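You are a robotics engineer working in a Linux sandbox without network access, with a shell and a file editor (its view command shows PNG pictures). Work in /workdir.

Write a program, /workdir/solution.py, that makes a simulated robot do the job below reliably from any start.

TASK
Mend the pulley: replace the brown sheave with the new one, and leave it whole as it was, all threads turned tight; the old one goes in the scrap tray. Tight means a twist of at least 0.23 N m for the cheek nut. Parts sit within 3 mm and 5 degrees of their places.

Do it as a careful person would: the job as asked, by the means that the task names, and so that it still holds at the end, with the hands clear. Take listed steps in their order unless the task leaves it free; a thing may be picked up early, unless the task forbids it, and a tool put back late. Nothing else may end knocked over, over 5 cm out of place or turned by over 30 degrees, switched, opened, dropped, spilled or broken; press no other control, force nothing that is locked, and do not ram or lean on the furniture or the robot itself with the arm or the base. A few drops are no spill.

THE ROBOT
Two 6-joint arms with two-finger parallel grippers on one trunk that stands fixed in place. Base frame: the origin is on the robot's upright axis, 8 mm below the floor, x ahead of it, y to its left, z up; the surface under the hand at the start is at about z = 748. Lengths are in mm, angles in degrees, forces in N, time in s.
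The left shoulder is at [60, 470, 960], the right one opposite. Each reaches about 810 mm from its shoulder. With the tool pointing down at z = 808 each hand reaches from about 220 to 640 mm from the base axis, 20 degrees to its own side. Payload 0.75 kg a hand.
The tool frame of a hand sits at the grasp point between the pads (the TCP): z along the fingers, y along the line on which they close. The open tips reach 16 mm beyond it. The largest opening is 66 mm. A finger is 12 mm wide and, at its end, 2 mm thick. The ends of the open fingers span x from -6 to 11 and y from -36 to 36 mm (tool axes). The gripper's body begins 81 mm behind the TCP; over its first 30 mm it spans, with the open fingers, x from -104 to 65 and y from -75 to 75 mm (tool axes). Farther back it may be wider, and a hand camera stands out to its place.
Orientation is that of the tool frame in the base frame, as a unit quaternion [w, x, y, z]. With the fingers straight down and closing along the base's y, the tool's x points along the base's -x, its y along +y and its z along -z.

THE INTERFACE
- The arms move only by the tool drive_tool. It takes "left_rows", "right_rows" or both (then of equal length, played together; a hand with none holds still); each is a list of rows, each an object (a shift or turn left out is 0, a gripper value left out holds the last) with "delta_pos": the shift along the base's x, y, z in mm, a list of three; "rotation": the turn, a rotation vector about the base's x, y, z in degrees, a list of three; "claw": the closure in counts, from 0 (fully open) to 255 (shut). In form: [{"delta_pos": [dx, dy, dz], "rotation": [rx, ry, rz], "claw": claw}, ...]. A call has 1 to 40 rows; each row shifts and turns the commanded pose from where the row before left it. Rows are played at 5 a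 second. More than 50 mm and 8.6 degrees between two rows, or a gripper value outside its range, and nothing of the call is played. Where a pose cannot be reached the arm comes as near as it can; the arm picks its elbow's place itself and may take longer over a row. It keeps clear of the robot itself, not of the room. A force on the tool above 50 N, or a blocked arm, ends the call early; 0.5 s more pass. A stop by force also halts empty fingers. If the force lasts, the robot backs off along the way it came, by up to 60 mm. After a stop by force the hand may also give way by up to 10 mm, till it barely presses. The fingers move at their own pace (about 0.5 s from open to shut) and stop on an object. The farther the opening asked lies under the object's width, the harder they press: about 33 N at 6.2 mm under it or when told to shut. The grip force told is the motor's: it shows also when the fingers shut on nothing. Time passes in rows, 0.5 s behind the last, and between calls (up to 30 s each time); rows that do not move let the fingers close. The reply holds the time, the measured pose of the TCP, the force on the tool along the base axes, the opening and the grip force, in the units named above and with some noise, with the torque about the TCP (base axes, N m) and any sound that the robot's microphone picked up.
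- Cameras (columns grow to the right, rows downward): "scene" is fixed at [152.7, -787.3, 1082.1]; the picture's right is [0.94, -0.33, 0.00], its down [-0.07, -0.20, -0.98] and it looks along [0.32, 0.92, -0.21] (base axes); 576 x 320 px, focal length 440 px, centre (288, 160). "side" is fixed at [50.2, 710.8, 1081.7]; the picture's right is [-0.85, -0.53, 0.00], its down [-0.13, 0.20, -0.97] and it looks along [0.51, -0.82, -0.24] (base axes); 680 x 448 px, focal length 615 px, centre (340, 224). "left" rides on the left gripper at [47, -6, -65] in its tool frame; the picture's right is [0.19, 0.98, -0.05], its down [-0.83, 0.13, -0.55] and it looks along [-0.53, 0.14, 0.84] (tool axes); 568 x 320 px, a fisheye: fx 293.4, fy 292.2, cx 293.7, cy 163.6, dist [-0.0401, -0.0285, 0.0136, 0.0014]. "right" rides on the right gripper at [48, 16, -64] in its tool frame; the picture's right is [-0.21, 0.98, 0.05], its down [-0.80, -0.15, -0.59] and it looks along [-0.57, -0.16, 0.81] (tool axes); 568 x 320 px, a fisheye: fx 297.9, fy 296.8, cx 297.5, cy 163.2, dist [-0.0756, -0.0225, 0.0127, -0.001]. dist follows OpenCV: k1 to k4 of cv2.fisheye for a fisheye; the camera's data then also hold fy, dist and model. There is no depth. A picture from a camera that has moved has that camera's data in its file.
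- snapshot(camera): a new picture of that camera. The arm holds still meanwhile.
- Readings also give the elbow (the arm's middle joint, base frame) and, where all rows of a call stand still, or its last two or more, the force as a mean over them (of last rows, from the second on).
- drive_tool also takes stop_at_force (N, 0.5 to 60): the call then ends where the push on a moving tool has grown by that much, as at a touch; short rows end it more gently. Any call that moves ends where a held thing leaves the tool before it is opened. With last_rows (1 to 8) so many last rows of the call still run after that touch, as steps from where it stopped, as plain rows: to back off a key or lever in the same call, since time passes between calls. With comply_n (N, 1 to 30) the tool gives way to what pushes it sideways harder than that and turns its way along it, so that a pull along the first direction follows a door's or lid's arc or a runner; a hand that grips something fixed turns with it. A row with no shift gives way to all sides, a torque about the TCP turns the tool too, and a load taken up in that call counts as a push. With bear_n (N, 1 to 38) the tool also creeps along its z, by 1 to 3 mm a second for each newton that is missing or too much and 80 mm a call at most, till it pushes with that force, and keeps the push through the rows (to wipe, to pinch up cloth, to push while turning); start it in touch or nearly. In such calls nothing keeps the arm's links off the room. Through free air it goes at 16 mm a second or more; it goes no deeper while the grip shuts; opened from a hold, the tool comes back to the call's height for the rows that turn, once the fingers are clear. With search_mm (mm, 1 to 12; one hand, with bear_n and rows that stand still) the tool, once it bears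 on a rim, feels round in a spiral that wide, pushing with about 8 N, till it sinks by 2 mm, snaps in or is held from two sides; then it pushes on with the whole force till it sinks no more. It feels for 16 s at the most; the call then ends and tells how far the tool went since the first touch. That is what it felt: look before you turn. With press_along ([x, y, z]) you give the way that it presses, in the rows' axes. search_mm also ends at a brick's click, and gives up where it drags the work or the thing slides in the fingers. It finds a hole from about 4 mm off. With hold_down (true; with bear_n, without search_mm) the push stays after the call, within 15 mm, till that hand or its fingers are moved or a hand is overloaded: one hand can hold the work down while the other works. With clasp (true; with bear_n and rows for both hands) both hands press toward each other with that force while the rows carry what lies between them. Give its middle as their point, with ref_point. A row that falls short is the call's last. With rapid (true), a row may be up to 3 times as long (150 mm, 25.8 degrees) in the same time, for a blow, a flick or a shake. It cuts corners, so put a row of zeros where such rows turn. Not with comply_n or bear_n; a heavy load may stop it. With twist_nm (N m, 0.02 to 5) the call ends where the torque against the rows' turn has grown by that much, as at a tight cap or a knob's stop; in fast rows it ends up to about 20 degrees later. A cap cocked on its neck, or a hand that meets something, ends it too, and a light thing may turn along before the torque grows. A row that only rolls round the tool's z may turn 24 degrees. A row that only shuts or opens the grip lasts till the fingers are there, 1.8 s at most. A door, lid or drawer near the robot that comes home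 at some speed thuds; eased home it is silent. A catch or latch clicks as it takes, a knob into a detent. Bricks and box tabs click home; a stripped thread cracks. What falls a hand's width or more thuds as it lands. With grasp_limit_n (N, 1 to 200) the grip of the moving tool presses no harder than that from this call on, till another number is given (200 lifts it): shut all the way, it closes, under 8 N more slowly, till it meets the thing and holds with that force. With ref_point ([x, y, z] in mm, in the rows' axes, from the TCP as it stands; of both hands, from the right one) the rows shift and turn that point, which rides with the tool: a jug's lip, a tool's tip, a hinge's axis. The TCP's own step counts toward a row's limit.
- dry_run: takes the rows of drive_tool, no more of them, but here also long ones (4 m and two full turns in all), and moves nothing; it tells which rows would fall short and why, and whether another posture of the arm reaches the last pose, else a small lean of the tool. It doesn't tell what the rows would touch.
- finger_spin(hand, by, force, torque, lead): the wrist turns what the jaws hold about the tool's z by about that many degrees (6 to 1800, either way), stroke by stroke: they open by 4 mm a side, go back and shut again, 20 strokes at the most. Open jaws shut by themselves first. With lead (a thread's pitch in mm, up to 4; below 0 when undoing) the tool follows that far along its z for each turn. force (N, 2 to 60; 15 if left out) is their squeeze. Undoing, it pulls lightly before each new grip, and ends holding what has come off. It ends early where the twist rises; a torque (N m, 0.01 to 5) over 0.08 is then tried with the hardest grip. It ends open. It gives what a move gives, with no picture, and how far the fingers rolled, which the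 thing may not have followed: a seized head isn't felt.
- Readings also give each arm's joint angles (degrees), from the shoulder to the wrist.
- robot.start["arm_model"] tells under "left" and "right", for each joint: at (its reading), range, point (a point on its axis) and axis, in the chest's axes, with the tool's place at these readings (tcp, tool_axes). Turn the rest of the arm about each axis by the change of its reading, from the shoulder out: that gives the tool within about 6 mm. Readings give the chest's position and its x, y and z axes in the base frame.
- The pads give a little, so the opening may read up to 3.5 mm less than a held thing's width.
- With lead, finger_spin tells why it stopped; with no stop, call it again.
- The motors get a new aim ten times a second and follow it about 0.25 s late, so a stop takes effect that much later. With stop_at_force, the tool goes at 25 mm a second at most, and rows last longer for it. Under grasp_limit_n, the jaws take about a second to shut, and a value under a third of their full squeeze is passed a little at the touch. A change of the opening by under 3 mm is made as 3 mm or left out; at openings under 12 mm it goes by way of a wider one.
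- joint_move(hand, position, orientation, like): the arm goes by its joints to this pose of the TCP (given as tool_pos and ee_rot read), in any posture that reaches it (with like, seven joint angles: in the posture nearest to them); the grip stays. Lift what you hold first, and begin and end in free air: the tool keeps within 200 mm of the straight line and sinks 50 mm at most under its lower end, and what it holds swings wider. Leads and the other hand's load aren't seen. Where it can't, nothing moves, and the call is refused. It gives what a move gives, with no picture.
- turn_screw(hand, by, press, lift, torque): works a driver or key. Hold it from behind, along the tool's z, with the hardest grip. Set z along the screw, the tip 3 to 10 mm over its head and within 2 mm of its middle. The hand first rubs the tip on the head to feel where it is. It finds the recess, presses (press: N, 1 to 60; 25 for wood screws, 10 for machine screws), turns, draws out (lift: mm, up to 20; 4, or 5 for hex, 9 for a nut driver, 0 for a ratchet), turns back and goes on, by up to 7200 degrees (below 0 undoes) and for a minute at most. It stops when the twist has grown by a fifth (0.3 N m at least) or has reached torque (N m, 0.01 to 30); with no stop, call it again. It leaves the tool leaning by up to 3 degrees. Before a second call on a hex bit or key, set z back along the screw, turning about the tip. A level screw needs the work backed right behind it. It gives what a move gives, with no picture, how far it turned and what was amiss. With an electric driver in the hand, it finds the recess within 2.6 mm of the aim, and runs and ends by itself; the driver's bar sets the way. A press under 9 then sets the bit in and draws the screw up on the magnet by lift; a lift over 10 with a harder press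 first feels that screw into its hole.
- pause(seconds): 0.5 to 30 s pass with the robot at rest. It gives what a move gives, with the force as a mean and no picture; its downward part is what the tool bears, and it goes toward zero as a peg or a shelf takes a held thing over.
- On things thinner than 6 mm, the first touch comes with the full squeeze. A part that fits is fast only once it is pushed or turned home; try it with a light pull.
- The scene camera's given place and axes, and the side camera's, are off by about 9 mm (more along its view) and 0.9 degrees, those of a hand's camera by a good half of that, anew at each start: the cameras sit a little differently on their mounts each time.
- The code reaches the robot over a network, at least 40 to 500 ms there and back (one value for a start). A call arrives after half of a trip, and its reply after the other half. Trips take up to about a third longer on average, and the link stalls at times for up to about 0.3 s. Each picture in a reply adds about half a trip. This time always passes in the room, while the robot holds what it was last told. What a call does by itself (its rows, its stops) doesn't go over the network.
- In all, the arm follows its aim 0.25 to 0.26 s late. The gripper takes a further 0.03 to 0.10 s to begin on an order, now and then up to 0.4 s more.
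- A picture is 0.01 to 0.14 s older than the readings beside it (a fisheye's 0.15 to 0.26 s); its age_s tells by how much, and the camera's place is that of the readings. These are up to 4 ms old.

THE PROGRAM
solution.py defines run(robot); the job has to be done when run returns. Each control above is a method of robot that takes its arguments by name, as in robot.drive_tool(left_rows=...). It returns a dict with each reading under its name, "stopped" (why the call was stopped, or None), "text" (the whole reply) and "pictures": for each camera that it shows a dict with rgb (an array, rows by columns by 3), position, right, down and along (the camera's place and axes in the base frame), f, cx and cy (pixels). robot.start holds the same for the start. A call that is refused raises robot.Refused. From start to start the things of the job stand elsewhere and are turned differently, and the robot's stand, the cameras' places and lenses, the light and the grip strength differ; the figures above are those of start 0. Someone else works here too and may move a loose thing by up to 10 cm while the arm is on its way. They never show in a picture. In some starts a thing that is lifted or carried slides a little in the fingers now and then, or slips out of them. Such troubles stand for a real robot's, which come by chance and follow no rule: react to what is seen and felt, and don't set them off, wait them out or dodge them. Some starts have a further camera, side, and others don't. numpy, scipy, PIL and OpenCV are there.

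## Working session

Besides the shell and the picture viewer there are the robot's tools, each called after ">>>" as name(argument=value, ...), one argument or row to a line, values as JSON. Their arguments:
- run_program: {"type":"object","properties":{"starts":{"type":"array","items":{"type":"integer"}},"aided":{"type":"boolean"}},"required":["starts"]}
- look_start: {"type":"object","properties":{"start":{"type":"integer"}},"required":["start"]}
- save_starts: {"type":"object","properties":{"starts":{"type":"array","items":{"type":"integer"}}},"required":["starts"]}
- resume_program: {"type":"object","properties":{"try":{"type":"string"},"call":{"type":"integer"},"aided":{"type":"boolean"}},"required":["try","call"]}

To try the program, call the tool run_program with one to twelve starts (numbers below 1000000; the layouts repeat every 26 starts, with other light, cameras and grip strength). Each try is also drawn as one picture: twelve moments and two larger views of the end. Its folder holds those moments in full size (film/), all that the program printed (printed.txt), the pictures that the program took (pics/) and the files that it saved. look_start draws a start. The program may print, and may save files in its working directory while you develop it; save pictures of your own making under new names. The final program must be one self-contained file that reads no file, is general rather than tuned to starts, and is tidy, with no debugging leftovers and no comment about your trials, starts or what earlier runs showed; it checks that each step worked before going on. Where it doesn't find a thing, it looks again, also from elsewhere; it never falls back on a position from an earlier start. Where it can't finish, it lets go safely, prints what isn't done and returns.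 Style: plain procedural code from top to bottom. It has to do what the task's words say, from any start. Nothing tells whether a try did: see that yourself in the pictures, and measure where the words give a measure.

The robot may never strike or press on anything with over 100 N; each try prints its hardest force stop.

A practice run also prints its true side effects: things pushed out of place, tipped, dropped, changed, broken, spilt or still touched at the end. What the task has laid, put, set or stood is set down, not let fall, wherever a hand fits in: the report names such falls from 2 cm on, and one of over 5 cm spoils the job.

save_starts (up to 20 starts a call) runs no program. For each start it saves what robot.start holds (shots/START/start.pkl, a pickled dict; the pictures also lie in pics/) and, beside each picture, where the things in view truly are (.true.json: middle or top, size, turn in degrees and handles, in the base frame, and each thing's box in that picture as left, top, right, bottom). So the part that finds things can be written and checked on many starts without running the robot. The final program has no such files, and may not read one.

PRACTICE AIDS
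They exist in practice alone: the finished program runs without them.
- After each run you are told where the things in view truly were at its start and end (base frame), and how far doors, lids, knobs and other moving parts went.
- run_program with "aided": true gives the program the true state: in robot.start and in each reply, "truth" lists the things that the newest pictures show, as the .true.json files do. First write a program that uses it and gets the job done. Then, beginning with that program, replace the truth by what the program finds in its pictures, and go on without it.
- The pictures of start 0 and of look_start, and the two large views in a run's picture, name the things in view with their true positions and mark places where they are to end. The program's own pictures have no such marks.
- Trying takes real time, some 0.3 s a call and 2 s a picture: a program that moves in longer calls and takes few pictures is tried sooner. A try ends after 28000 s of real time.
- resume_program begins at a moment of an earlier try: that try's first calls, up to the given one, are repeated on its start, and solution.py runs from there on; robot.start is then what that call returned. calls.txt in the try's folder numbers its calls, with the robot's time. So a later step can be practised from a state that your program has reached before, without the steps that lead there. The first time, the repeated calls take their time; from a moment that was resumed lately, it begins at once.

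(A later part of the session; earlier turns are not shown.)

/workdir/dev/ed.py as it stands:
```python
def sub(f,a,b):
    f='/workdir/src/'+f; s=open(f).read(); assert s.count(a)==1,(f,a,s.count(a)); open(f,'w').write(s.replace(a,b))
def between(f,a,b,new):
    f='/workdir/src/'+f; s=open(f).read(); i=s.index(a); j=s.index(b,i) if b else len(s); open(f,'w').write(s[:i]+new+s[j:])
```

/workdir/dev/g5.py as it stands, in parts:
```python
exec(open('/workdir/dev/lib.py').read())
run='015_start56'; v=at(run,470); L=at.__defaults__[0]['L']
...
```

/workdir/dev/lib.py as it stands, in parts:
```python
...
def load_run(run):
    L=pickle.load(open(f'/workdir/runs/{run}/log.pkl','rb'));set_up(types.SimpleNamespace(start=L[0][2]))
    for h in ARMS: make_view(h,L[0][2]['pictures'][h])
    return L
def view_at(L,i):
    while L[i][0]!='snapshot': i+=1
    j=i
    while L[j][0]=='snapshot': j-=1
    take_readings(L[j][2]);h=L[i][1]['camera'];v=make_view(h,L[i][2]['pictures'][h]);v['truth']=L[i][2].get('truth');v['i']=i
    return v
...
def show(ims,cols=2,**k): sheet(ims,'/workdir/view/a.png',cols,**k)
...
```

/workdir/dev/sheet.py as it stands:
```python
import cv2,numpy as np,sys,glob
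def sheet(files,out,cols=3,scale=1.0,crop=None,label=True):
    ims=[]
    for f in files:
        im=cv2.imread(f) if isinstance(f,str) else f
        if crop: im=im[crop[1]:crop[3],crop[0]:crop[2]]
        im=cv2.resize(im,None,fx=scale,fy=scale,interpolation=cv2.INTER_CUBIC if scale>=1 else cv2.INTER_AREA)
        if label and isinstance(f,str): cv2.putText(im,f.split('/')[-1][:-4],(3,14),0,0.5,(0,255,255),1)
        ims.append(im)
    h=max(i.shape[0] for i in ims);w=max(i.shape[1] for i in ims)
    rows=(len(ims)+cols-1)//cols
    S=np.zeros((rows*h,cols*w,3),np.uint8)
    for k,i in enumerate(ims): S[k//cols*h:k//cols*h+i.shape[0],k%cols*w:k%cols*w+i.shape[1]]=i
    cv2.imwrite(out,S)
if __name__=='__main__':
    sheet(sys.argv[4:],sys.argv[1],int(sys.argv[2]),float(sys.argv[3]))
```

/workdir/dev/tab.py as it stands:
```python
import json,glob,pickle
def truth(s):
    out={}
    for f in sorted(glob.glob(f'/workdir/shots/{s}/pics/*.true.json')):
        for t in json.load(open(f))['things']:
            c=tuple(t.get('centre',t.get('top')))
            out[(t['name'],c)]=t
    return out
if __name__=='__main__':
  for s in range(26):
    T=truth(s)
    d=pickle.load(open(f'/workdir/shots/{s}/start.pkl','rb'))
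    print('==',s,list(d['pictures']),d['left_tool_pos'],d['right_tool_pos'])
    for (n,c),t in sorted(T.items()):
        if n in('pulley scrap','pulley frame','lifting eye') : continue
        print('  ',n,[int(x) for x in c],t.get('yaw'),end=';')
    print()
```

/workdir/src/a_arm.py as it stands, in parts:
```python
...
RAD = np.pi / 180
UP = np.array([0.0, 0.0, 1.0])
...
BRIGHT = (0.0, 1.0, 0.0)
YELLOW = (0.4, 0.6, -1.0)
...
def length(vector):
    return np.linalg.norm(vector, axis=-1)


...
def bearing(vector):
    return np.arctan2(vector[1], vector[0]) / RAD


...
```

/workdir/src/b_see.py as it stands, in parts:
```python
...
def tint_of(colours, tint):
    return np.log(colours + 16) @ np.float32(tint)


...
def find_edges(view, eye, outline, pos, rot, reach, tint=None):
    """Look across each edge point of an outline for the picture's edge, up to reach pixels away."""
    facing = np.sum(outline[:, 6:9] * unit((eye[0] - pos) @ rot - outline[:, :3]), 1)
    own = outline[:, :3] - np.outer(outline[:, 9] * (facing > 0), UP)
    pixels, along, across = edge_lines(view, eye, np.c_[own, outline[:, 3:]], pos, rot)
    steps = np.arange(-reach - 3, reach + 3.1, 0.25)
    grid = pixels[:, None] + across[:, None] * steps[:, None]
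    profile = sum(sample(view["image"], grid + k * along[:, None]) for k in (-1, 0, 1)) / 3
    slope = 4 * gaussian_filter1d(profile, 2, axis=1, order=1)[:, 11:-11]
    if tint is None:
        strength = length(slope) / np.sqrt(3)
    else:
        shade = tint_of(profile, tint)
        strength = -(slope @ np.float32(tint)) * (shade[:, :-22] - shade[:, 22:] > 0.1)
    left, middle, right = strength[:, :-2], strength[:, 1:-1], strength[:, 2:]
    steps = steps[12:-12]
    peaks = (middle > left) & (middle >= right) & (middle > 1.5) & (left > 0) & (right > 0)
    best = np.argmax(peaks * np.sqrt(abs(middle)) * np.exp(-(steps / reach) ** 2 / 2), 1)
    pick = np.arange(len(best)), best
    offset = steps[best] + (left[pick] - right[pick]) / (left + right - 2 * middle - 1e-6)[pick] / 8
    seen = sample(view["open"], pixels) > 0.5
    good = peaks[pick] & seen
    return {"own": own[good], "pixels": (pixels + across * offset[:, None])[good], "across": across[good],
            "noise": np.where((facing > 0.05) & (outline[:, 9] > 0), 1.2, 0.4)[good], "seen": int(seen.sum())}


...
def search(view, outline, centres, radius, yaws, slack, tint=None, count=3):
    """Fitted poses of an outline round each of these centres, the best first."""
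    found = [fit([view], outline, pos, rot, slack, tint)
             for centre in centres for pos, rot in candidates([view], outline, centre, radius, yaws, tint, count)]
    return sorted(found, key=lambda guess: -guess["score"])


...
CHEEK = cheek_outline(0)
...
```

```bash
cd /workdir && cat src/f_nuts.py src/g_main.py; cat dev/lib.py | head -80; cat dev/pk.py; ls runs | tail -15
```

```text
# ---------------------------------------------------------------- the nuts

def stroke_plan(hand, nut):
    """The longest stroke that the reach allows, with the outward slant and the lean that it takes."""
    need = range_of(hand, seat_of(nut)[0]) - REACH + 5
    slant = np.clip(need / 3.5, 0, 4)
    need -= 3.5 * slant
    sweep = 240 if need <= 0.5 else 120 if need < 31 else 60
    return sweep, slant, 0 if sweep > 180 else np.arcsin(min(need / 213 / np.cos(sweep / 2 * RAD), 0.45)) / RAD


def nut_grip(hand, nut, height, yaw):
    """The tool pose at this yaw round a nut that stands so high above its seat."""
    pos, rot = seat_of(nut)
    _, slant, lean = stroke_plan(hand, nut)
    axes = turn(-slant * heading(outward(hand, pos) + 90)) @ grip_axes(yaw, lean)
    return grip_place(nut, (pos + (np.clip(height, 0, THREAD) + 0.7) * UP, rot), axes), axes


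def arc(hand, nut, heights, yaws, step=None):
    step = step or (24 if stroke_plan(hand, nut)[0] > 180 else 15)
    count = int(abs(yaws[1] - yaws[0]) / step - 0.01) + 2
    return [posture(hand, *nut_grip(hand, nut, *each))
            for each in zip(np.linspace(*heights, count), np.linspace(*yaws, count))][1:]


def see_nut(nut):
    """How high a nut stands above its seat and the yaw of its flats, or None if it isn't on its stud."""
    hand = nearest_hand(seat_of(nut)[0])
    check_pulley(hand)
    pos = seat_of(nut)[0]
    found = []
    for swing in (-50, 50, 0, 100, -100):
        view = peer(hand, pos, 50, swing)
        cheek = fit([view], CHEEK, *W["pulley"], [1, 1, 0.3, 0.01, 0.01, 0.3], BRIGHT, 4)
        seat = cheek["pos"] + cheek["rot"] @ nut["seat"]
        found += [fit([view], HEXAGON, seat + height * UP, turn([0, 0, yaw]), [0.2, 0.2, 3, 0.01, 0.01, 15], reach=5)
                  for height in (0, 3, 6, 9, 12) for yaw in (0, 20, 40)]
        best = max(found, key=lambda guess: guess["score"])
        note('nut', nut["name"], swing, *[(g["score"], g["pos"][2] - pos[2], bearing(g["rot"][:, 0]) % 60) for g in [max(found[-15:], key=lambda guess: guess["score"])]])  #dev
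        if best["score"] > (0.85 if swing == -50 else 0.65):
            tell('cheek nut')  #dev
            nut["pose"] = np.r_[pos[:2], best["pos"][2]], best["rot"]
            return best["pos"][2] - pos[2], bearing(best["rot"][:, 0])
    return None


def straddle(hand, nut, height, yaw):
    pos, axes = nut_grip(hand, nut, height, yaw)
    travel(hand, pos + 22 * UP, axes, W["clear"], AJAR)
    move(hand, pos + 12 * UP, axes, 1.0, 6)
    move(hand, pos, axes, 0.8, 5)


def undo(nut):
    """Turn a nut until it lies loose on the plain tip of its stud."""
    hand = nearest_hand(seat_of(nut)[0])
    for attempt in range(6):
        seen = see_nut(nut)
        if not seen:
            nut["where"] = "lost"
            return
        height, yaw = seen
        if attempt and height > THREAD - 0.7:
            return
        sweep = stroke_plan(hand, nut)[0]
        first, last = outward(hand, seat_of(nut)[0]) + np.array([-sweep, sweep]) / 2
        yaw = last - 60 + wrap(yaw - last, 60)
        straddle(hand, nut, height, yaw)
        play(hand, [SHUT, None] + arc(hand, nut, (height, height), (yaw, last), 6) + [None])
        note('broke', joint_torques(hand)[5], ARMS[hand]["opening"], sweep)  #dev
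        while height < THREAD + PITCH:
            higher = height + PITCH * sweep / 360
            play(hand, [AJAR] + arc(hand, nut, (height, height), (last, first)) + [None], learn=0.4, rapid=True)
            _back = tool(hand)[0] - nut_grip(hand, nut, height, first)[0]  #dev
            play(hand, [LIGHT] + arc(hand, nut, (height, higher), (first, last)), rapid=True)
            note('  stroke', higher, ARMS[hand]["opening"], _back.round(1), (tool(hand)[0] - nut_grip(hand, nut, higher, last)[0]).round(1))  #dev
            height = higher
        play(hand, [AJAR])
    raise RuntimeError(f"the {nut['name']} did not come undone")


def run_down(hand, nut, height, yaw):
    """Spin a nut down with a light grip until it is close to the cheek."""
    sweep = stroke_plan(hand, nut)[0]
    last, first = outward(hand, seat_of(nut)[0]) + np.array([-sweep, sweep]) / 2
    yaw = last + 60 + wrap(yaw - last, 60)
    height = min(height, THREAD)
    straddle(hand, nut, height, yaw)
    while True:
        end = max(last, yaw - 360 * (height - 0.1) / PITCH)
        lower = height - PITCH * (yaw - end) / 360
        press = 1.0 if height > THREAD - PITCH else 0.0
        play(hand, [LIGHT] + arc(hand, nut, (height, lower), (yaw, end)), press=press, rapid=True)
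        _fwd = ARMS[hand]["opening"], (tool(hand)[0] - nut_grip(hand, nut, lower, end)[0]).round(1)  #dev
        if end > last:
            break
        height, yaw = lower, first
        play(hand, [AJAR] + arc(hand, nut, (height, height), (last, first)) + [None], learn=0.4, rapid=True)
        note('  stroke', lower, *_fwd, (tool(hand)[0] - nut_grip(hand, nut, height, first)[0]).round(1))  #dev
    play(hand, [AJAR])


def twist_to(hand, nut, yaw):
    """Turn the hand round a nut to this yaw; returns the torque against a clockwise turn."""
    play(hand, [posture(hand, *nut_grip(hand, nut, 0, yaw)), None])
    return -ARMS[hand]["torque"] @ tool(hand)[1][:, 2]


def nip_up(hand, nut, yaw):
    """Turn a nut in small steps with the hardest grip until it is tight or the fingers ride up its corners.

    Returns the greatest twist that it took, less the wrist's own friction.
    """
    out = outward(hand, seat_of(nut)[0])
    first = out + 40 + wrap(yaw - out - 40, 60)
    straddle(hand, nut, 0, first + 20)
    friction = np.mean([twist_to(hand, nut, first + more) for more in (16, 12, 8, 4, 0)])
    for _ in range(8):
        move(hand, *nut_grip(hand, nut, 0, first), 0.8, 5)
        play(hand, [SHUT, None])
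        flats, twists = ARMS[hand]["opening"], [0.0]
        if not holds(hand, nut):
            break
        for turned in range(5, 101, 5):
            twists.append(twist_to(hand, nut, first - turned) - friction)
            if min(twists[-2:]) > 1.5 * TIGHT or ARMS[hand]["opening"] > flats + 1.2:
                note('  tight', turned, friction, np.round(twists[-7:], 2), flats, ARMS[hand]["opening"])  #dev
                play(hand, [AJAR])
                return max(twists)
            if turned == 60 and twists[-1] < TIGHT / 3:
                break
        note('  nip', turned, friction, np.round(twists[-7:], 2), flats, ARMS[hand]["opening"])  #dev
        if turned > 60:
            break
        play(hand, [AJAR] + arc(hand, nut, (0, 0), (first - 60, first)), rapid=True)
    play(hand, [AJAR])
    return 0.0


def tighten(nut):
    """Put a nut on its stud, screw it down and turn it until the wrist feels well over the twist asked for."""
    for _ in range(10):
        shift(nut, "pulley")
        hand = nearest_hand(seat_of(nut)[0])
        seen = see_nut(nut)
        if not seen:
            nut["where"] = "lost"
        elif seen[0] > 1.6:
            run_down(hand, nut, *seen)
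        elif nip_up(hand, nut, seen[1]) > 1.3 * TIGHT:
            return
    raise RuntimeError(f"the {nut['name']} is not tight")


# ---------------------------------------------------------------- the lifting eye

def eye_pose(angle):
    pos, rot = W["pulley"]
    return pos + SPAN * rot[:, 0], rot @ turn([0, 0, angle])


def eye_angle(hand):
    """How far the lifting eye is turned from the pulley's long axis, or None if it isn't seen."""
    check_pulley(hand)
    pivot, rot = eye_pose(0)
    target = pivot + rot @ [10, 0, -20]
    view = peer(hand, target, 110, wrap(bearing(-rot[:, 0]) - outward(hand, target)))
    see_pulley(view, 5)
    pos, rot = W["pulley"]
    view = behind(view, pos + CHEEK[:, :3] @ rot.T, drum(pivot + 12 * UP, 14, 65))
    middle, found = EYE["outline"], []
    for pivot, axes in map(eye_pose, range(-90, 91, 5)):
        out = unit(np.cross(middle[:, 3:6], (camera(view)[0] - pivot) @ axes - middle[:, :3]))
        outline = np.vstack([np.c_[middle[:, :3] + side * EYE["bar"] * out, middle[:, 3:6], side * out, middle[:, 9]]
                             for side in (-1, 1)])
        found.append(fit([view], outline, pivot, axes, [0.5, 0.01, 0.5, 0.01, 0.01, 10], STEEL, 4))
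    best = max(found, key=lambda guess: guess["score"])
    note('eye', best["match"], best["seen"], turn_of(best["rot"] @ rot.T)[2])  #dev
    tell('pulley frame', 'lifting eye')  #dev
    return turn_of(best["rot"] @ rot.T)[2] if best["score"] > 0.4 else None


def swing_eye(hand, start, end):
    """Lead the lifting eye round between loosely closed fingers."""
    poses = [eye_pose(angle) for angle in np.linspace(start, end, int(abs(end - start) / 4) + 2)]
    grip = poses[0][1].T @ plan_grip(hand, EYE, poses[0], poses[-1])
    way = [(grip_place(EYE, pose, pose[1] @ grip), pose[1] @ grip) for pose in poses]
    travel(hand, way[0][0] + 30 * UP, way[0][1], W["clear"], 66)
    move(hand, *way[0], 3.0, 10)
    play(hand, [54.0] + [posture(hand, *pose) for pose in way])
    move(hand, *way[-1], 0.6, 4)
    play(hand, [45.5, None])
    note('  pinch', ARMS[hand]["opening"], tool(hand)[0] - way[-1][0])  #dev
    play(hand, [66.0])


def straighten_eye():
    """Bring the lifting eye back in line with the pulley if the work has swung it aside."""
    hand = nearest_hand(eye_pose(0)[0] + eye_pose(0)[1] @ EYE["grip"])
    for _ in range(6):
        angle = eye_angle(hand)
        if angle is not None and abs(angle) < 2:
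            return
        if angle is not None:
            swing_eye(hand, angle, 0)
    raise RuntimeError("the lifting eye is not in line with the pulley")
# ---------------------------------------------------------------- the job

def mend():
    if not calibrate():
        raise RuntimeError("the pulley was not found")
    W["parts"] = []
    nuts = [add_part("nut by the eye", "nut", SPAN, 8), add_part("nut over the sheaves", "nut", 0, 8)]
    cheek = W["cheek"] = add_part("upper cheek", "cheek", 0, 0)
    upper = add_part("upper sheave", "sheave", 0, -5)
    divider = add_part("divider", "divider", 0, -25)
    lower = add_part("lower sheave", "sheave", 0, -33)
    new = add_part("new sheave", "sheave", 0, -33)
    new["where"] = "lost"
    survey(new)
    lower["spot"] = free_spot(lower, list(ARMS))
    for part in (cheek, upper, divider, *nuts):
        part["spot"] = free_spot(part, [nearest_hand(seat_of(part)[0] + W["pulley"][1] @ part["grip"])])
    del lower["spot"]
    for nut in nuts:
        mark('undo')  #dev
        undo(nut)
        shift(nut, "bench")
    mark('off cheek')  #dev
    shift(cheek, "bench")
    upper_tint = brownness(upper)
    mark('off upper')  #dev
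    shift(upper, "bench")
    mark('off divider')  #dev
    shift(divider, "bench")
    worn = lower if brownness(lower) > upper_tint else upper
    new["seat"] = worn["seat"]
    mark('scrap')  #dev
    shift(worn, "tray")
    for part in (lower, divider, upper, cheek):
        mark('on ' + part["name"])  #dev
        shift(new if part is worn else part, "pulley")
    for nut in nuts[::-1]:
        mark('on nut')  #dev
        tighten(nut)
    mark('eye')  #dev
    straighten_eye()
    mark('end')  #dev
    for nut in nuts: see_nut(nut)  #dev


def run(robot):
    set_up(robot)
    try:
        mend()
        print("The pulley is mended.")
    except (RuntimeError, robot.Refused) as trouble:
        print(f"Not finished: {trouble}.")
        for part in W.get("parts", []):
            lay_down(part)
    for hand in ARMS:
        withdraw(hand)
# load src as a namespace for offline work
import glob,pickle,types,sys,json
sys.path.insert(0,'/workdir/dev')
exec(compile('\n\n'.join(open(f).read() for f in sorted(glob.glob('/workdir/src/*.py'))),'src','exec'))
from sheet import sheet
from tab import truth as truth0
np.set_printoptions(suppress=True,linewidth=220,precision=2)
def note(*a): pass
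def tell(*a): pass
def load_start(s):
    st=pickle.load(open(f'/workdir/shots/{s}/start.pkl','rb'));set_up(types.SimpleNamespace(start=st))
    return [make_view(h,st['pictures'][h]) for h in ARMS],{n:t for (n,c),t in truth0(s).items()}
def load_run(run):
    L=pickle.load(open(f'/workdir/runs/{run}/log.pkl','rb'));set_up(types.SimpleNamespace(start=L[0][2]))
    for h in ARMS: make_view(h,L[0][2]['pictures'][h])
    return L
def view_at(L,i):
    while L[i][0]!='snapshot': i+=1
    j=i
    while L[j][0]=='snapshot': j-=1
    take_readings(L[j][2]);h=L[i][1]['camera'];v=make_view(h,L[i][2]['pictures'][h]);v['truth']=L[i][2].get('truth');v['i']=i
    return v
def draw(v,items=(),sc=2,mask=False,text=None):
    im=v['rgb'][...,::-1].copy()
    if mask: im[...,2]=np.where(v['open']>.5,im[...,2],im[...,2]//2+100)
    im=cv2.resize(im,None,fx=sc,fy=sc,interpolation=cv2.INTER_CUBIC)
    for k,(o,pos,rot) in enumerate(items):
        for u in project(v,pos+o[:,:3]@rot.T,camera(v)): cv2.circle(im,tuple(((u+.5)*sc-.5).round().astype(int)),1,[(0,255,0),(255,0,255),(255,255,0),(0,0,255)][k%4],-1)
    if text is not None: cv2.putText(im,str(text),(3,14),0,.5,(0,255,255),1)
    return im
def show(ims,cols=2,**k): sheet(ims,'/workdir/view/a.png',cols,**k)
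def use_cal(s):
    C,pos,rot=pickle.load(open('/workdir/dev/cal.pkl','rb'))[s]
    for h in ARMS: ARMS[h]['zero'],ARMS[h]['skew']=C[h]
    return pos,rot
def rect(v,pos,rot,r,s,marks=()):
    g=np.arange(-r,r,1/s);P=np.stack(np.meshgrid(g,-g,[0]),-1)[:,:,0]
    im=np.ascontiguousarray(cv2.remap(v['rgb'],project(v,pos+P@rot.T,camera(v)).astype(np.float32),None,cv2.INTER_CUBIC)[...,::-1])
    for m in marks:
        for p in ring(m,12): cv2.circle(im,(int(round((p[0]+r)*s)),int(round((r-p[1])*s))),1,(0,255,0),-1)
    return im
def at(run,i,_c={}):
    """view of snapshot i with the state of the last mark before it"""
    if _c.get('run')!=run: _c.clear(); _c.update(run=run,L=load_run(run),S=pickle.load(open(f'/workdir/runs/{run}/states.pkl','rb')))
    S=_c['S']; k=max([k for k in S if k<=i] or [min(S)]); w,a=pickle.loads(S[k]); W.update(w); ARMS.update(a)
    return view_at(_c['L'],i)
def part_named(n): return [p for p in W['parts'] if n in p['name']][0]
# pk.py run cols scale idx...  -> view/a.png of logged snapshots (next snapshot at or after idx)
import sys,pickle,cv2,numpy as np
sys.path.insert(0,'/workdir/dev')
from sheet import sheet
L=pickle.load(open(f'/workdir/runs/{sys.argv[1]}/log.pkl','rb'));ims=[]
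for i in map(int,sys.argv[4:]):
    while L[i][0]!='snapshot': i+=1
    p=L[i][2]['pictures'][L[i][1]['camera']]
    im=np.ascontiguousarray(p['rgb'][...,::-1]);cv2.putText(im,str(i),(3,14),0,.5,(0,255,255),1);ims.append(im)
sheet(ims,'/workdir/view/a.png',int(sys.argv[2]),float(sys.argv[3]))
015_start69
015_start72
015_start76
016_start53
016_start55
016_start56
016_start57
016_start59
016_start60
016_start61
016_start62
016_start64
016_start67
016_start68
016_start70
```

```bash
cd /workdir && head -c 3000 runs/016_start70/out.txt; ls runs/016_start70 runs/016_start70/pics | head -60
```

```text
[18] guess 0.75 [511.87 170.39 806.38]
[21] view left 0 None
[23] view left 1 None
[23] guess 0.64 [519.58 303.46 777.46]
[25] view left 0 None
[27] view left 1 None
[32] guess 0.83 [520.03 157.05 806.44]
[35] view left 0 None
[37] view left 1 None
[38] real time 251.07
runs/016_start70:
calls.txt
film
film.png
log.pkl
out.txt
pics
printed.txt
solution.py
states.pkl

runs/016_start70/pics:
000_left.json
000_left.png
000_right.json
000_right.png
000_scene.json
000_scene.png
000_side.json
000_side.png
004_left.json
004_left.png
008_right.json
008_right.png
012_left.json
012_left.png
016_right.json
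016_right.png
020_left.json
020_left.png
024_right.json
024_right.png
028_left.json
028_left.png
031_left.json
031_left.png
033_left.json
033_left.png
036_left.json
036_left.png
038_left.json
038_left.png
042_right.json
042_right.png
046_left.json
046_left.png
049_left.json
049_left.png
```

```bash
cd /workdir && python3 - <<'E'
import pickle
L=pickle.load(open('runs/016_start70/log.pkl','rb'))
print([(i,l[1]['camera']) for i,l in enumerate(L) if l[0]=='snapshot'])
E
python3 dev/pk.py 016_start70 3 0.9 1 4 7 10 13 16 19 22 24 26 29 32 34 36 2>&1 | tail -3
```

```text
[(3, 'left'), (6, 'right'), (9, 'left'), (12, 'right'), (15, 'left'), (18, 'right'), (21, 'left'), (23, 'left'), (25, 'left'), (27, 'left'), (29, 'left'), (32, 'right'), (35, 'left'), (37, 'left')]
```

View /workdir/view/a.png

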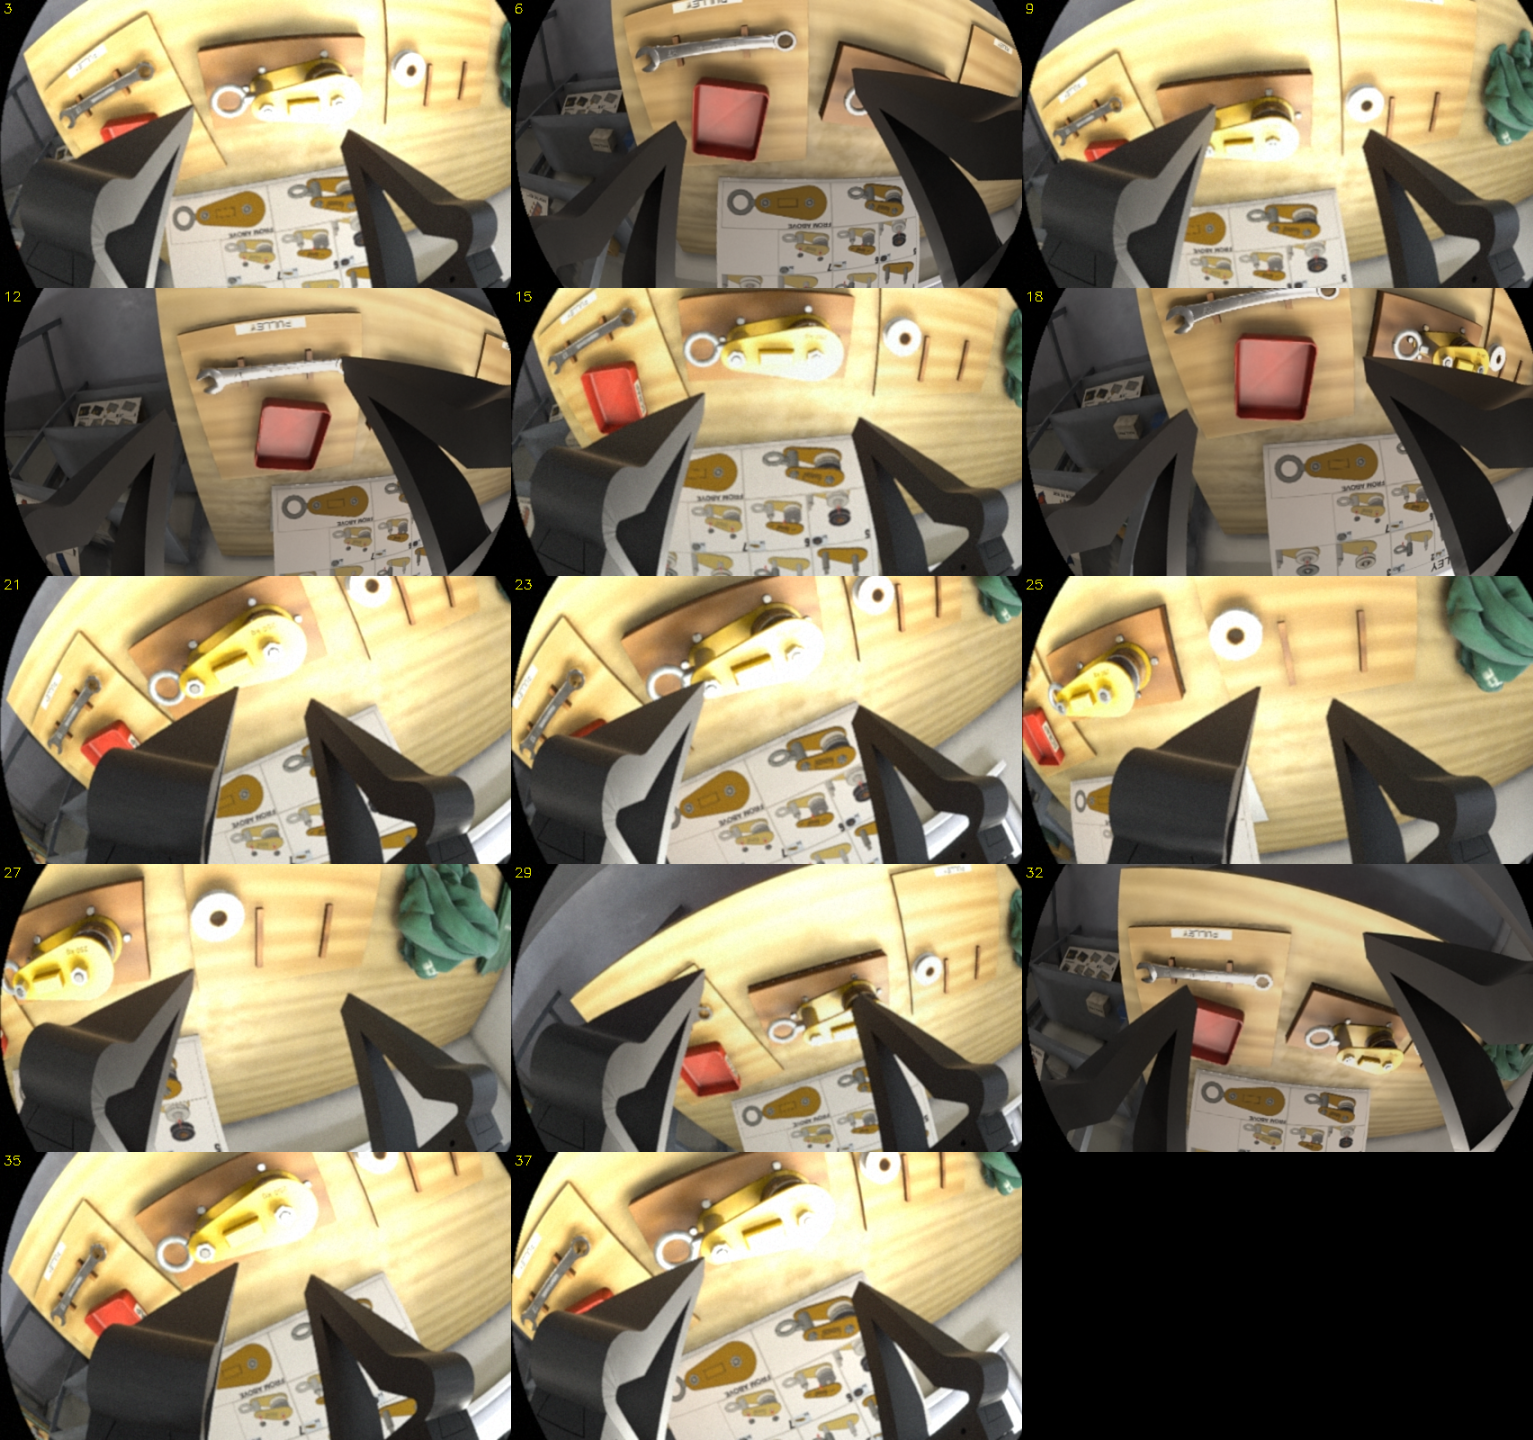

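```bash
cd /workdir && cat > /tmp/t.py <<'E'
exec(open('/workdir/dev/lib.py').read())
L=load_run('016_start70')
ims=[]
for i in (21,23,35,37):
    v=view_at(L,i)
    c=v['rgb'][0:170,130:400]
    row=[cv2.resize(c[...,::-1],None,fx=1.6,fy=1.6)]
    for k in range(3): row.append(cv2.resize(np.repeat(c[...,k:k+1],3,2),None,fx=1.6,fy=1.6))
    ims+=row
    tr=[t for t in v['truth'] if 'cheek' in t['name']] if v['truth'] else None
    for tint in (BRIGHT,None,YELLOW):
        f=search(v,CHEEK,np.array([511.87,170.39,806.38])+np.outer((-12,0,12),UP),60,np.arange(0,360,4),[20,20,15,3,3,10],tint)
        print(i,tint,[(round(g['score'],2),g['pos'].round(),round(bearing(g['rot'][:,0])),round(np.arccos(g['rot'][2,2])/RAD)) for g in f[:2]])
show(ims,4)
E
python3 /tmp/t.py
```

```text
21 (0.0, 1.0, 0.0) [(np.float64(0.54), array([511., 166., 806.]), -91, 0), (np.float64(0.53), array([511., 166., 807.]), -90, 0)]
21 None [(np.float64(0.82), array([511., 166., 807.]), -91, 1), (np.float64(0.81), array([511., 166., 806.]), -90, 1)]
21 (0.4, 0.6, -1.0) [(np.float64(0.49), array([503., 164., 785.]), -90, 4), (np.float64(0.48), array([504., 165., 782.]), -89, 1)]
23 (0.0, 1.0, 0.0) [(np.float64(0.4), array([514., 175., 803.]), -90, 3), (np.float64(0.38), array([512., 172., 806.]), -89, 1)]
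23 None [(np.float64(0.87), array([516., 173., 800.]), -90, 2), (np.float64(0.87), array([515., 173., 800.]), -90, 2)]
23 (0.4, 0.6, -1.0) [(np.float64(0.52), array([497., 161., 786.]), -87, 8), (np.float64(0.51), array([498., 161., 784.]), -87, 7)]
35 (0.0, 1.0, 0.0) [(np.float64(0.57), array([510., 166., 808.]), -91, 2), (np.float64(0.57), array([510., 166., 808.]), -91, 2)]
35 None [(np.float64(0.85), array([510., 166., 807.]), -91, 2), (np.float64(0.85), array([510., 166., 807.]), -90, 2)]
35 (0.4, 0.6, -1.0) [(np.float64(0.36), array([512., 106., 791.]), 110, 2), (np.float64(0.34), array([500., 162., 801.]), -82, 1)]
37 (0.0, 1.0, 0.0) [(np.float64(0.41), array([512., 171., 805.]), -90, 0), (np.float64(0.41), array([512., 171., 806.]), -90, 0)]
37 None [(np.float64(0.94), array([512., 171., 806.]), -90, 1), (np.float64(0.94), array([512., 171., 806.]), -90, 1)]
37 (0.4, 0.6, -1.0) [(np.float64(0.47), array([500., 161., 779.]), -85, 6), (np.float64(0.43), array([495., 156., 795.]), -89, 7)]
```

View /workdir/view/a.png

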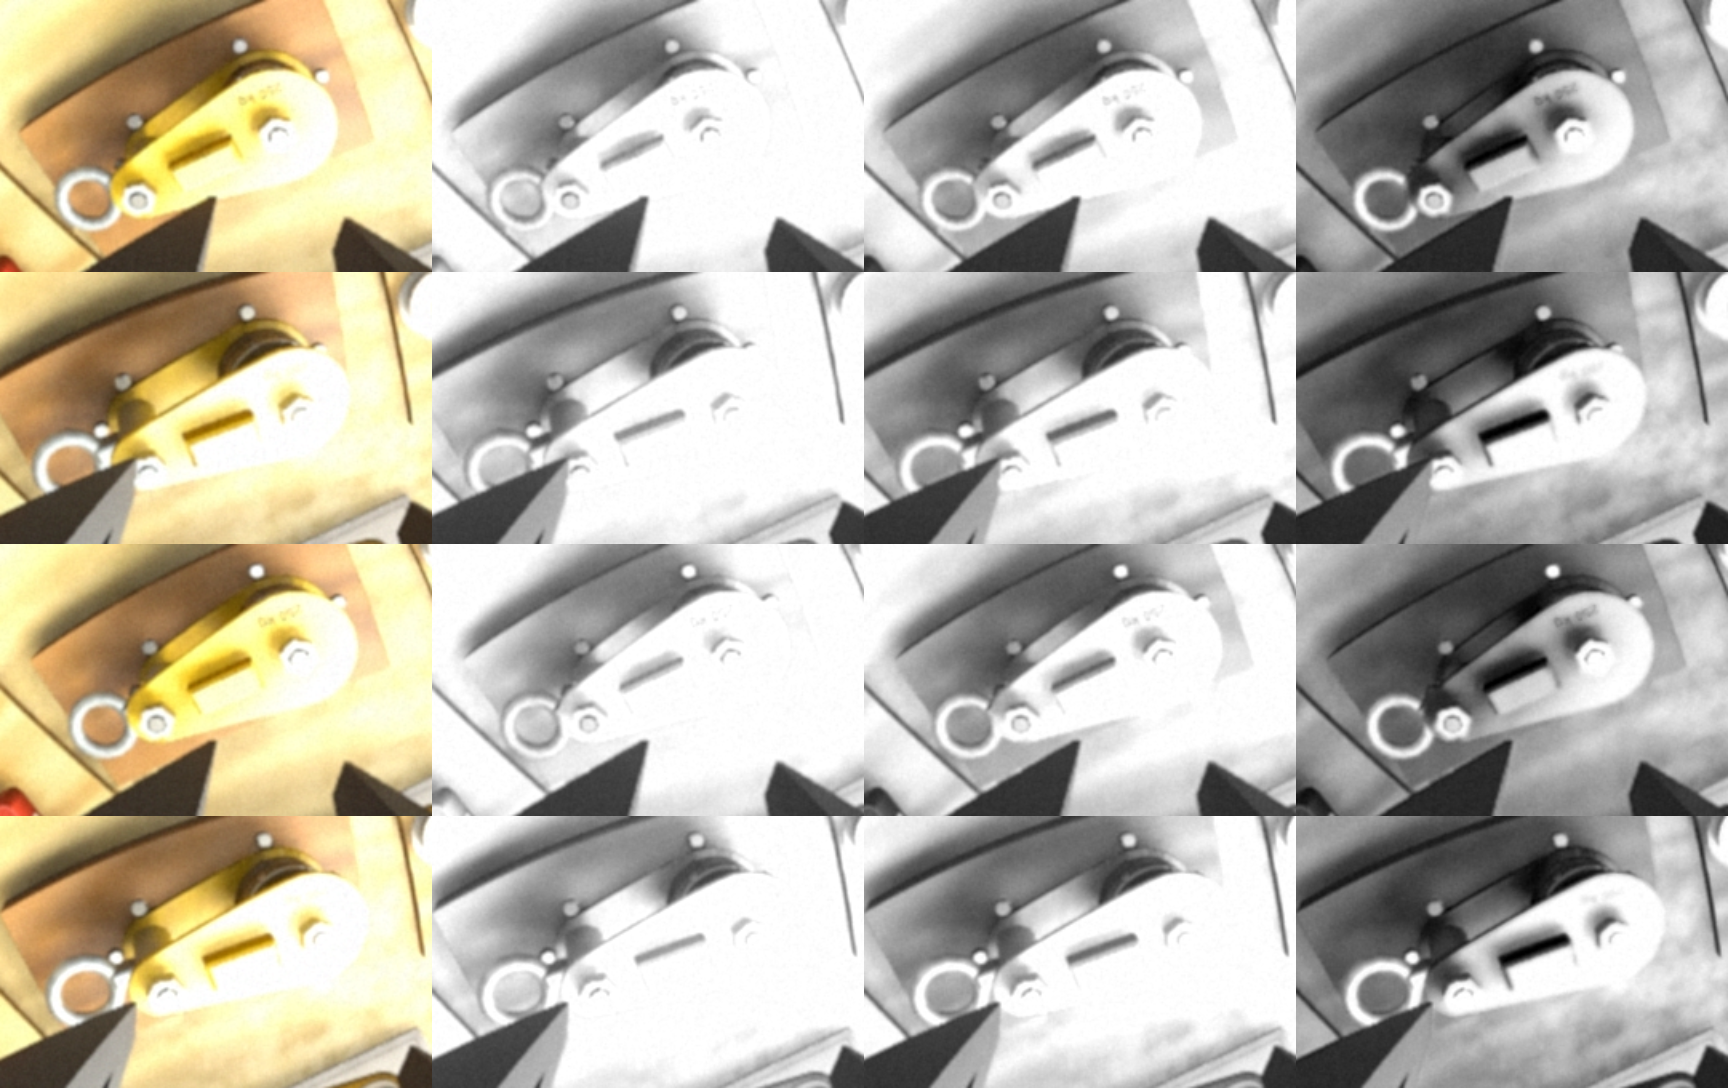

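```bash
cd /workdir && python3 - <<'E'
import sys; sys.path.insert(0,'dev')
from ed import *
sub('src/b_see.py','''    if tint is None:
        strength = length(slope) / np.sqrt(3)
    else:
        shade = tint_of(profile, tint)
        strength = -(slope @ np.float32(tint)) * (shade[:, :-22] - shade[:, 22:] > 0.1)
''','''    strength = length(slope) / np.sqrt(3)
    if tint is not None:
        shade = tint_of(profile, tint)
        glare = np.minimum(profile[:, :-22, 1], profile[:, 22:, 1]) > 215
        strength = np.where(glare, strength, -(slope @ np.float32(tint)) * (shade[:, :-22] - shade[:, 22:] > 0.1))
''')
sub('src/b_see.py','''    """Look across each edge point of an outline for the picture's edge, up to reach pixels away."""
''','''    """Look across each edge point of an outline for the picture's edge, up to reach pixels away.

    With a tint, only edges count where the inside has more of it, except in glare.
    """
''')
E
python3 /tmp/t.py | grep '1.0, 0.0'; grep -n -v 'stroke\|view ' runs/016_start53/out.txt | cut -c1-170 | tail -n +1 | awk 'NR>1' | grep -n 'nut by the eye\|!!\|hunt\|spot' | head -80
```

```text
21 (0.0, 1.0, 0.0) [(np.float64(0.54), array([511., 166., 806.]), -91, 0), (np.float64(0.53), array([511., 166., 807.]), -90, 0)]
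23 (0.0, 1.0, 0.0) [(np.float64(0.4), array([514., 175., 803.]), -90, 3), (np.float64(0.38), array([512., 172., 806.]), -89, 1)]
35 (0.0, 1.0, 0.0) [(np.float64(0.57), array([510., 166., 808.]), -91, 2), (np.float64(0.57), array([510., 166., 808.]), -91, 2)]
37 (0.0, 1.0, 0.0) [(np.float64(0.41), array([512., 171., 805.]), -90, 0), (np.float64(0.41), array([512., 171., 806.]), -90, 0)]
2:21:[56] spot lower sheave [317.37 -13.6 753.09] 11.66
3:22:[56] spot upper cheek [411.37 238.4 753.09] 13.86
4:23:[56] spot upper sheave [303.37 70.4 753.09] 11.4
5:24:[56] spot divider [403.37 320.4 753.09] 13.44
6:25:[56] spot nut by the eye [343.37 -83.6 753.09] 4.08
7:26:[56] spot nut over the sheaves [349.37 166.4 753.09] 5.3
12:31:[60] nut nut by the eye -50 (0.85 0.14 18.24)
13:32:[62] nut nut by the eye 50 (0.92 -0.35 17.81)
17:58:[119] nut nut by the eye -50 (0.46 -3.57 50.37)
18:59:[121] nut nut by the eye 50 (0.44 -3.31 6.8)
19:60:[123] nut nut by the eye 0 (0.46 -3.31 32.24)
20:61:[125] nut nut by the eye 100 (0.33 -1.15 45.15)
21:62:[127] nut nut by the eye -100 (0.38 2.0 6.5)
23:64:[131] nut nut by the eye -50 (0.36 -2.72 57.31)
24:65:[133] nut nut by the eye 50 (0.41 -3.32 8.9)
25:66:[135] nut nut by the eye 0 (0.46 -3.09 27.19)
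26:67:[137] nut nut by the eye 100 (0.38 -1.63 32.01)
27:68:[139] nut nut by the eye -100 (0.46 1.46 9.44)
28:69:[146] hunt nut by the eye 0.94 [607.85 44.16 763.24]
29:70:[148] part nut by the eye left 12 0.94 1.0 [ 3.8 -0.5 -7.1] [-0. 0.] 0.94 -4.16
30:71:[150] part nut by the eye left 6 0.94 1.0 [ 0.4 0.8 -0. ] [-0. -0.] 0.94 -0.76
176:246:[614] spot nut by the eye [301.37 -11.6 753.09] 8.66
177:247:[616] part nut by the eye left 25 0.94 1.0 [-0.5 -0.2 -0. ] [-0. 0.] 0.94 -0.15
178:248:[618] !! drive_tool {'left hand out of reach, approached as far as the arm can': 'row 2 (row 2: joint 2 at its end (1 is at the shoulder); short by 8.0 mm and 0.0 deg
179:249:[620] part nut by the eye left 10 0.94 1.0 [-0.3 1. 0.8] [-0. 0.] 0.94 -1.42
180:250:[622] !! drive_tool {'left hand out of reach, approached as far as the arm can': 'row 1 (row 1: joint 2 at its end (1 is at the shoulder); short by 5.0 mm and 1.0 deg
181:251:[624] !! drive_tool {'left hand out of reach, approached as far as the arm can': 'row 1 (row 1: joint 2 at its end (1 is at the shoulder); short by 7.0 mm and 0.0 deg
182:252:[626] !! drive_tool {'left hand out of reach, approached as far as the arm can': 'row 3 (row 3: joint 2 at its end (1 is at the shoulder); short by 4.0 mm and 0.0 deg
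183:253:[627] take nut by the eye left [-1.9 1. 6. ] 28.1 lean 30.0 roll -32.6
184:254:[628] spot nut by the eye [301.37 -11.6 753.09] 8.66
185:255:[630] part nut by the eye left 25 0.94 1.0 [-0.1 -1.2 -0.8] [-0. 0.] 0.94 -0.62
186:256:[634] !! drive_tool {'left hand out of reach, approached as far as the arm can': 'row 1 (row 1: joint 2 at its end (1 is at the shoulder); short by 9.0 mm and 1.0 deg
187:257:[636] part nut by the eye left 10 0.92 1.0 [-0.3 1. 0.8] [-0. 0.] 0.94 -1.11
188:258:[642] !! drive_tool {'left hand out of reach, approached as far as the arm can': 'row 1 (row 1: joint 2 at its end (1 is at the shoulder); short by 9.0 mm and 1.0 deg
189:259:[644] !! drive_tool {'left hand out of reach, approached as far as the arm can': 'row 1 (row 1: joint 2 at its end (1 is at the shoulder); short by 7.0 mm and 0.0 deg
190:260:[646] !! drive_tool {'left hand out of reach, approached as far as the arm can': 'row 1 (row 1: joint 2 at its end (1 is at the shoulder); short by 9.0 mm and 1.0 deg
191:261:[647] take nut by the eye left [-6.2 4.3 -0.9] 27.6 lean 30.0 roll -33.0
192:262:[648] spot nut by the eye [301.37 -11.6 753.09] 8.66
193:263:[650] part nut by the eye left 25 0.94 1.0 [ 0.6 -0.9 -0.8] [-0. 0.] 0.94 -1.03
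194:264:[653] part nut by the eye left 10 0.94 1.0 [-0.1 1.1 0.7] [-0. 0.] 0.94 -1.34
195:265:[656] !! drive_tool {'left hand out of reach, approached as far as the arm can': 'row 1 (row 1: joint 2 at its end (1 is at the shoulder); short by 3.0 mm and 1.0 deg
196:266:[658] !! drive_tool {'left hand out of reach, approached as far as the arm can': 'row 1 (row 1: joint 2 at its end (1 is at the shoulder); short by 5.0 mm and 0.0 deg
197:267:[660] !! drive_tool {'left hand out of reach, approached as far as the arm can': 'row 1 (row 1: joint 2 at its end (1 is at the shoulder); short by 6.0 mm and 0.0 deg
198:268:[661] take nut by the eye left [-5. 3. 3.7] 28.1 lean 30.0 roll -33.5
199:269:[662] spot nut by the eye [301.37 -11.6 753.09] 8.66
200:270:[664] part nut by the eye left 25 0.94 1.0 [-0.2 -0.9 -0.8] [-0. 0.] 0.94 -0.32
201:271:[665] !! drive_tool {'left hand out of reach, approached as far as the arm can': 'row 9 (row 9: joint 2 at its end (1 is at the shoulder); short by 11.0 mm and 0.0 de
202:272:[667] !! drive_tool {'left hand out of reach, approached as far as the arm can': 'row 2 (row 2: joint 2 at its end (1 is at the shoulder); short by 10.0 mm and 1.0 de
203:273:[669] part nut by the eye left 10 0.94 1.0 [-0.1 0.6 0.8] [-0. 0.] 0.94 -1.65
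204:274:[672] !! drive_tool {'left hand out of reach, approached as far as the arm can': 'row 1 (row 1: joint 2 at its end (1 is at the shoulder); short by 3.0 mm and 1.0 deg
205:275:[674] !! drive_tool {'left hand out of reach, approached as far as the arm can': 'row 3 (row 3: joint 2 at its end (1 is at the shoulder); short by 6.0 mm and 0.0 deg
206:276:[676] !! drive_tool {'left hand out of reach, approached as far as the arm can': 'row 1 (row 1: joint 2 at its end (1 is at the shoulder); short by 7.0 mm and 0.0 deg
207:277:[677] take nut by the eye left [-4.6 2.9 0.2] 28.1 lean 30.0 roll -33.4
208:278:[678] spot nut by the eye [301.37 -11.6 753.09] 8.66
209:279:[680] part nut by the eye left 25 0.94 1.0 [ 0.2 -1.2 -0.8] [-0. 0.] 0.94 -1.15
210:280:[682] !! drive_tool {'left hand out of reach, approached as far as the arm can': 'row 1 (row 1: joint 2 at its end (1 is at the shoulder); short by 8.0 mm and 0.0 deg
211:281:[684] part nut by the eye left 10 0.94 1.0 [-0.1 1.4 0.8] [-0. 0.] 0.94 -1.29
212:282:[686] !! drive_tool {'left hand out of reach, approached as far as the arm can': 'row 1 (row 1: joint 2 at its end (1 is at the shoulder); short by 11.0 mm and 1.0 de
213:283:[688] !! drive_tool {'left hand out of reach, approached as far as the arm can': 'row 1 (row 1: joint 2 at its end (1 is at the shoulder); short by 11.0 mm and 1.0 de
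214:284:[690] !! drive_tool {'left hand out of reach, approached as far as the arm can': 'row 2 (row 2: joint 2 at its end (1 is at the shoulder); short by 5.0 mm and 0.0 deg
215:285:[691] take nut by the eye left [-4.3 4.6 -1.2] 27.4 lean 30.0 roll -32.7
216:286:[692] spot nut by the eye [301.37 -11.6 753.09] 8.66
217:287:[694] part nut by the eye left 25 0.94 1.0 [-0.8 0.4 -0.8] [-0. 0.] 0.94 -0.46
218:288:[698] part nut by the eye left 10 0.94 1.0 [ 0.7 -0.1 0.7] [-0. 0.] 0.94 -1.11
219:289:[701] !! drive_tool {'left hand out of reach, approached as far as the arm can': 'row 1 (row 1: joint 2 at its end (1 is at the shoulder); short by 7.0 mm and 0.0 deg
220:290:[703] !! drive_tool {'left hand out of reach, approached as far as the arm can': 'row 3 (row 3: joint 2 at its end (1 is at the shoulder); short by 5.0 mm and 0.0 deg
221:291:[704] take nut by the eye left [-1.6 1.3 7.6] 28.1 lean 30.0 roll -32.6
222:292:[705] spot nut by the eye [301.37 -11.6 753.09] 8.66
223:293:[707] part nut by the eye left 25 0.94 1.0 [ 0.2 -1.1 -0.7] [-0. 0.] 0.94 -0.95
224:294:[709] !! drive_tool {'left hand out of reach, approached as far as the arm can': 'row 2 (row 2: joint 2 at its end (1 is at the shoulder); short by 7.0 mm and 1.0 deg
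225:295:[711] part nut by the eye left 10 0.94 1.0 [-0.2 0.6 0.8] [-0. 0.] 0.94 -1.42
226:296:[713] !! drive_tool {'left hand out of reach, approached as far as the arm can': 'row 1 (row 1: joint 2 at its end (1 is at the shoulder); short by 3.0 mm and 1.0 deg
227:297:[715] !! drive_tool {'left hand out of reach, approached as far as the arm can': 'row 2 (row 2: joint 2 at its end (1 is at the shoulder); short by 8.0 mm and 0.0 deg
228:298:[717] !! drive_tool {'left hand out of reach, approached as far as the arm can': 'row 2 (row 2: joint 2 at its end (1 is at the shoulder); short by 5.0 mm and 0.0 deg
229:299:[718] take nut by the eye left [-3.9 1.7 -1.2] 27.6 lean 30.0 roll -32.7
230:300:[719] spot nut by the eye [301.37 -11.6 753.09] 8.66
231:301:[721] part nut by the eye left 25 0.94 1.0 [ 0.6 -0.9 -0.8] [-0. 0.] 0.94 -0.8
232:302:[722] !! drive_tool {'left hand out of reach, approached as far as the arm can': 'row 4 (row 4: joint 2 at its end (1 is at the shoulder); short by 7.0 mm and 2.0 deg
233:303:[725] part nut by the eye left 10 0.94 1.0 [-0.7 1.3 0.8] [-0. 0.] 0.94 -1.39
234:304:[731] !! drive_tool {'left hand out of reach, approached as far as the arm can': 'row 2 (row 2: joint 2 at its end (1 is at the shoulder); short by 12.0 mm and 1.0 deTraceback (most recent call last):
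  File "<stdin>", line 3, in <module>
  File "/workdir/dev/ed.py", line 2, in sub
    f='/workdir/src/'+f; s=open(f).read(); assert s.count(a)==1,(f,a,s.count(a)); open(f,'w').write(s.replace(a,b))
                           ~~~~^^^
FileNotFoundError: [Errno 2] No such file or directory: '/workdir/src/src/b_see.py'
```

```bash
cd /workdir && grep -n -i 'stop\|force' runs/016_start61/out.txt | head; python3 - <<'E'
import pickle
L=pickle.load(open('/workdir/runs/016_start61/log.pkl','rb'))
for i,l in enumerate(L):
    if l[2].get('stopped'): print(i,l[0],l[2]['stopped'],l[2]['text'][:600])
E
```

```text
195:[481] !! drive_tool {'stopped': 'stopped in row 3 (left hand): the force on the tool passed its limit at 50 N (the readings are from after the stop); the commanded pose i
481 drive_tool stopped in row 3 (left hand): the force on the tool passed its limit at 50 N (the readings are from after the stop); the commanded pose is now the measured one clock: 826.1
left_tool_pos: [615.8, 316.6, 831.2]
left_ee_rot: [0.027, 0.767, 0.637, -0.064]
left_wrist_force: [-16.9, 5.9, -4.3]
left_torque: [-0.22, -0.3, 0.1]
left_opening: 15.6
left_grasp_force: 32.8
left_joint angles: [12.8, 58.0, 0.0, 39.6, 7.7, 84.6, -88.7]
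left_elbow: [339.0, 407.0, 1068.0]
right_tool_pos: [328.1, -256.8, 1013.1]
right_ee_rot: [0.002, -0.285, 0.956, 0.062]
right_wrist_force: [-1.5, -1.8, -1.7]
right_torque: [0.21, -0.17, -0.04]
right_opening: 66.0
right_grasp_force: 0.1
right_joint angles: [34.6, -4.1, 0.0, 104.1, 6.8, 77.6, 0.0]
right_elbow: [91.0, -448.9, 1263.0]
lef
```

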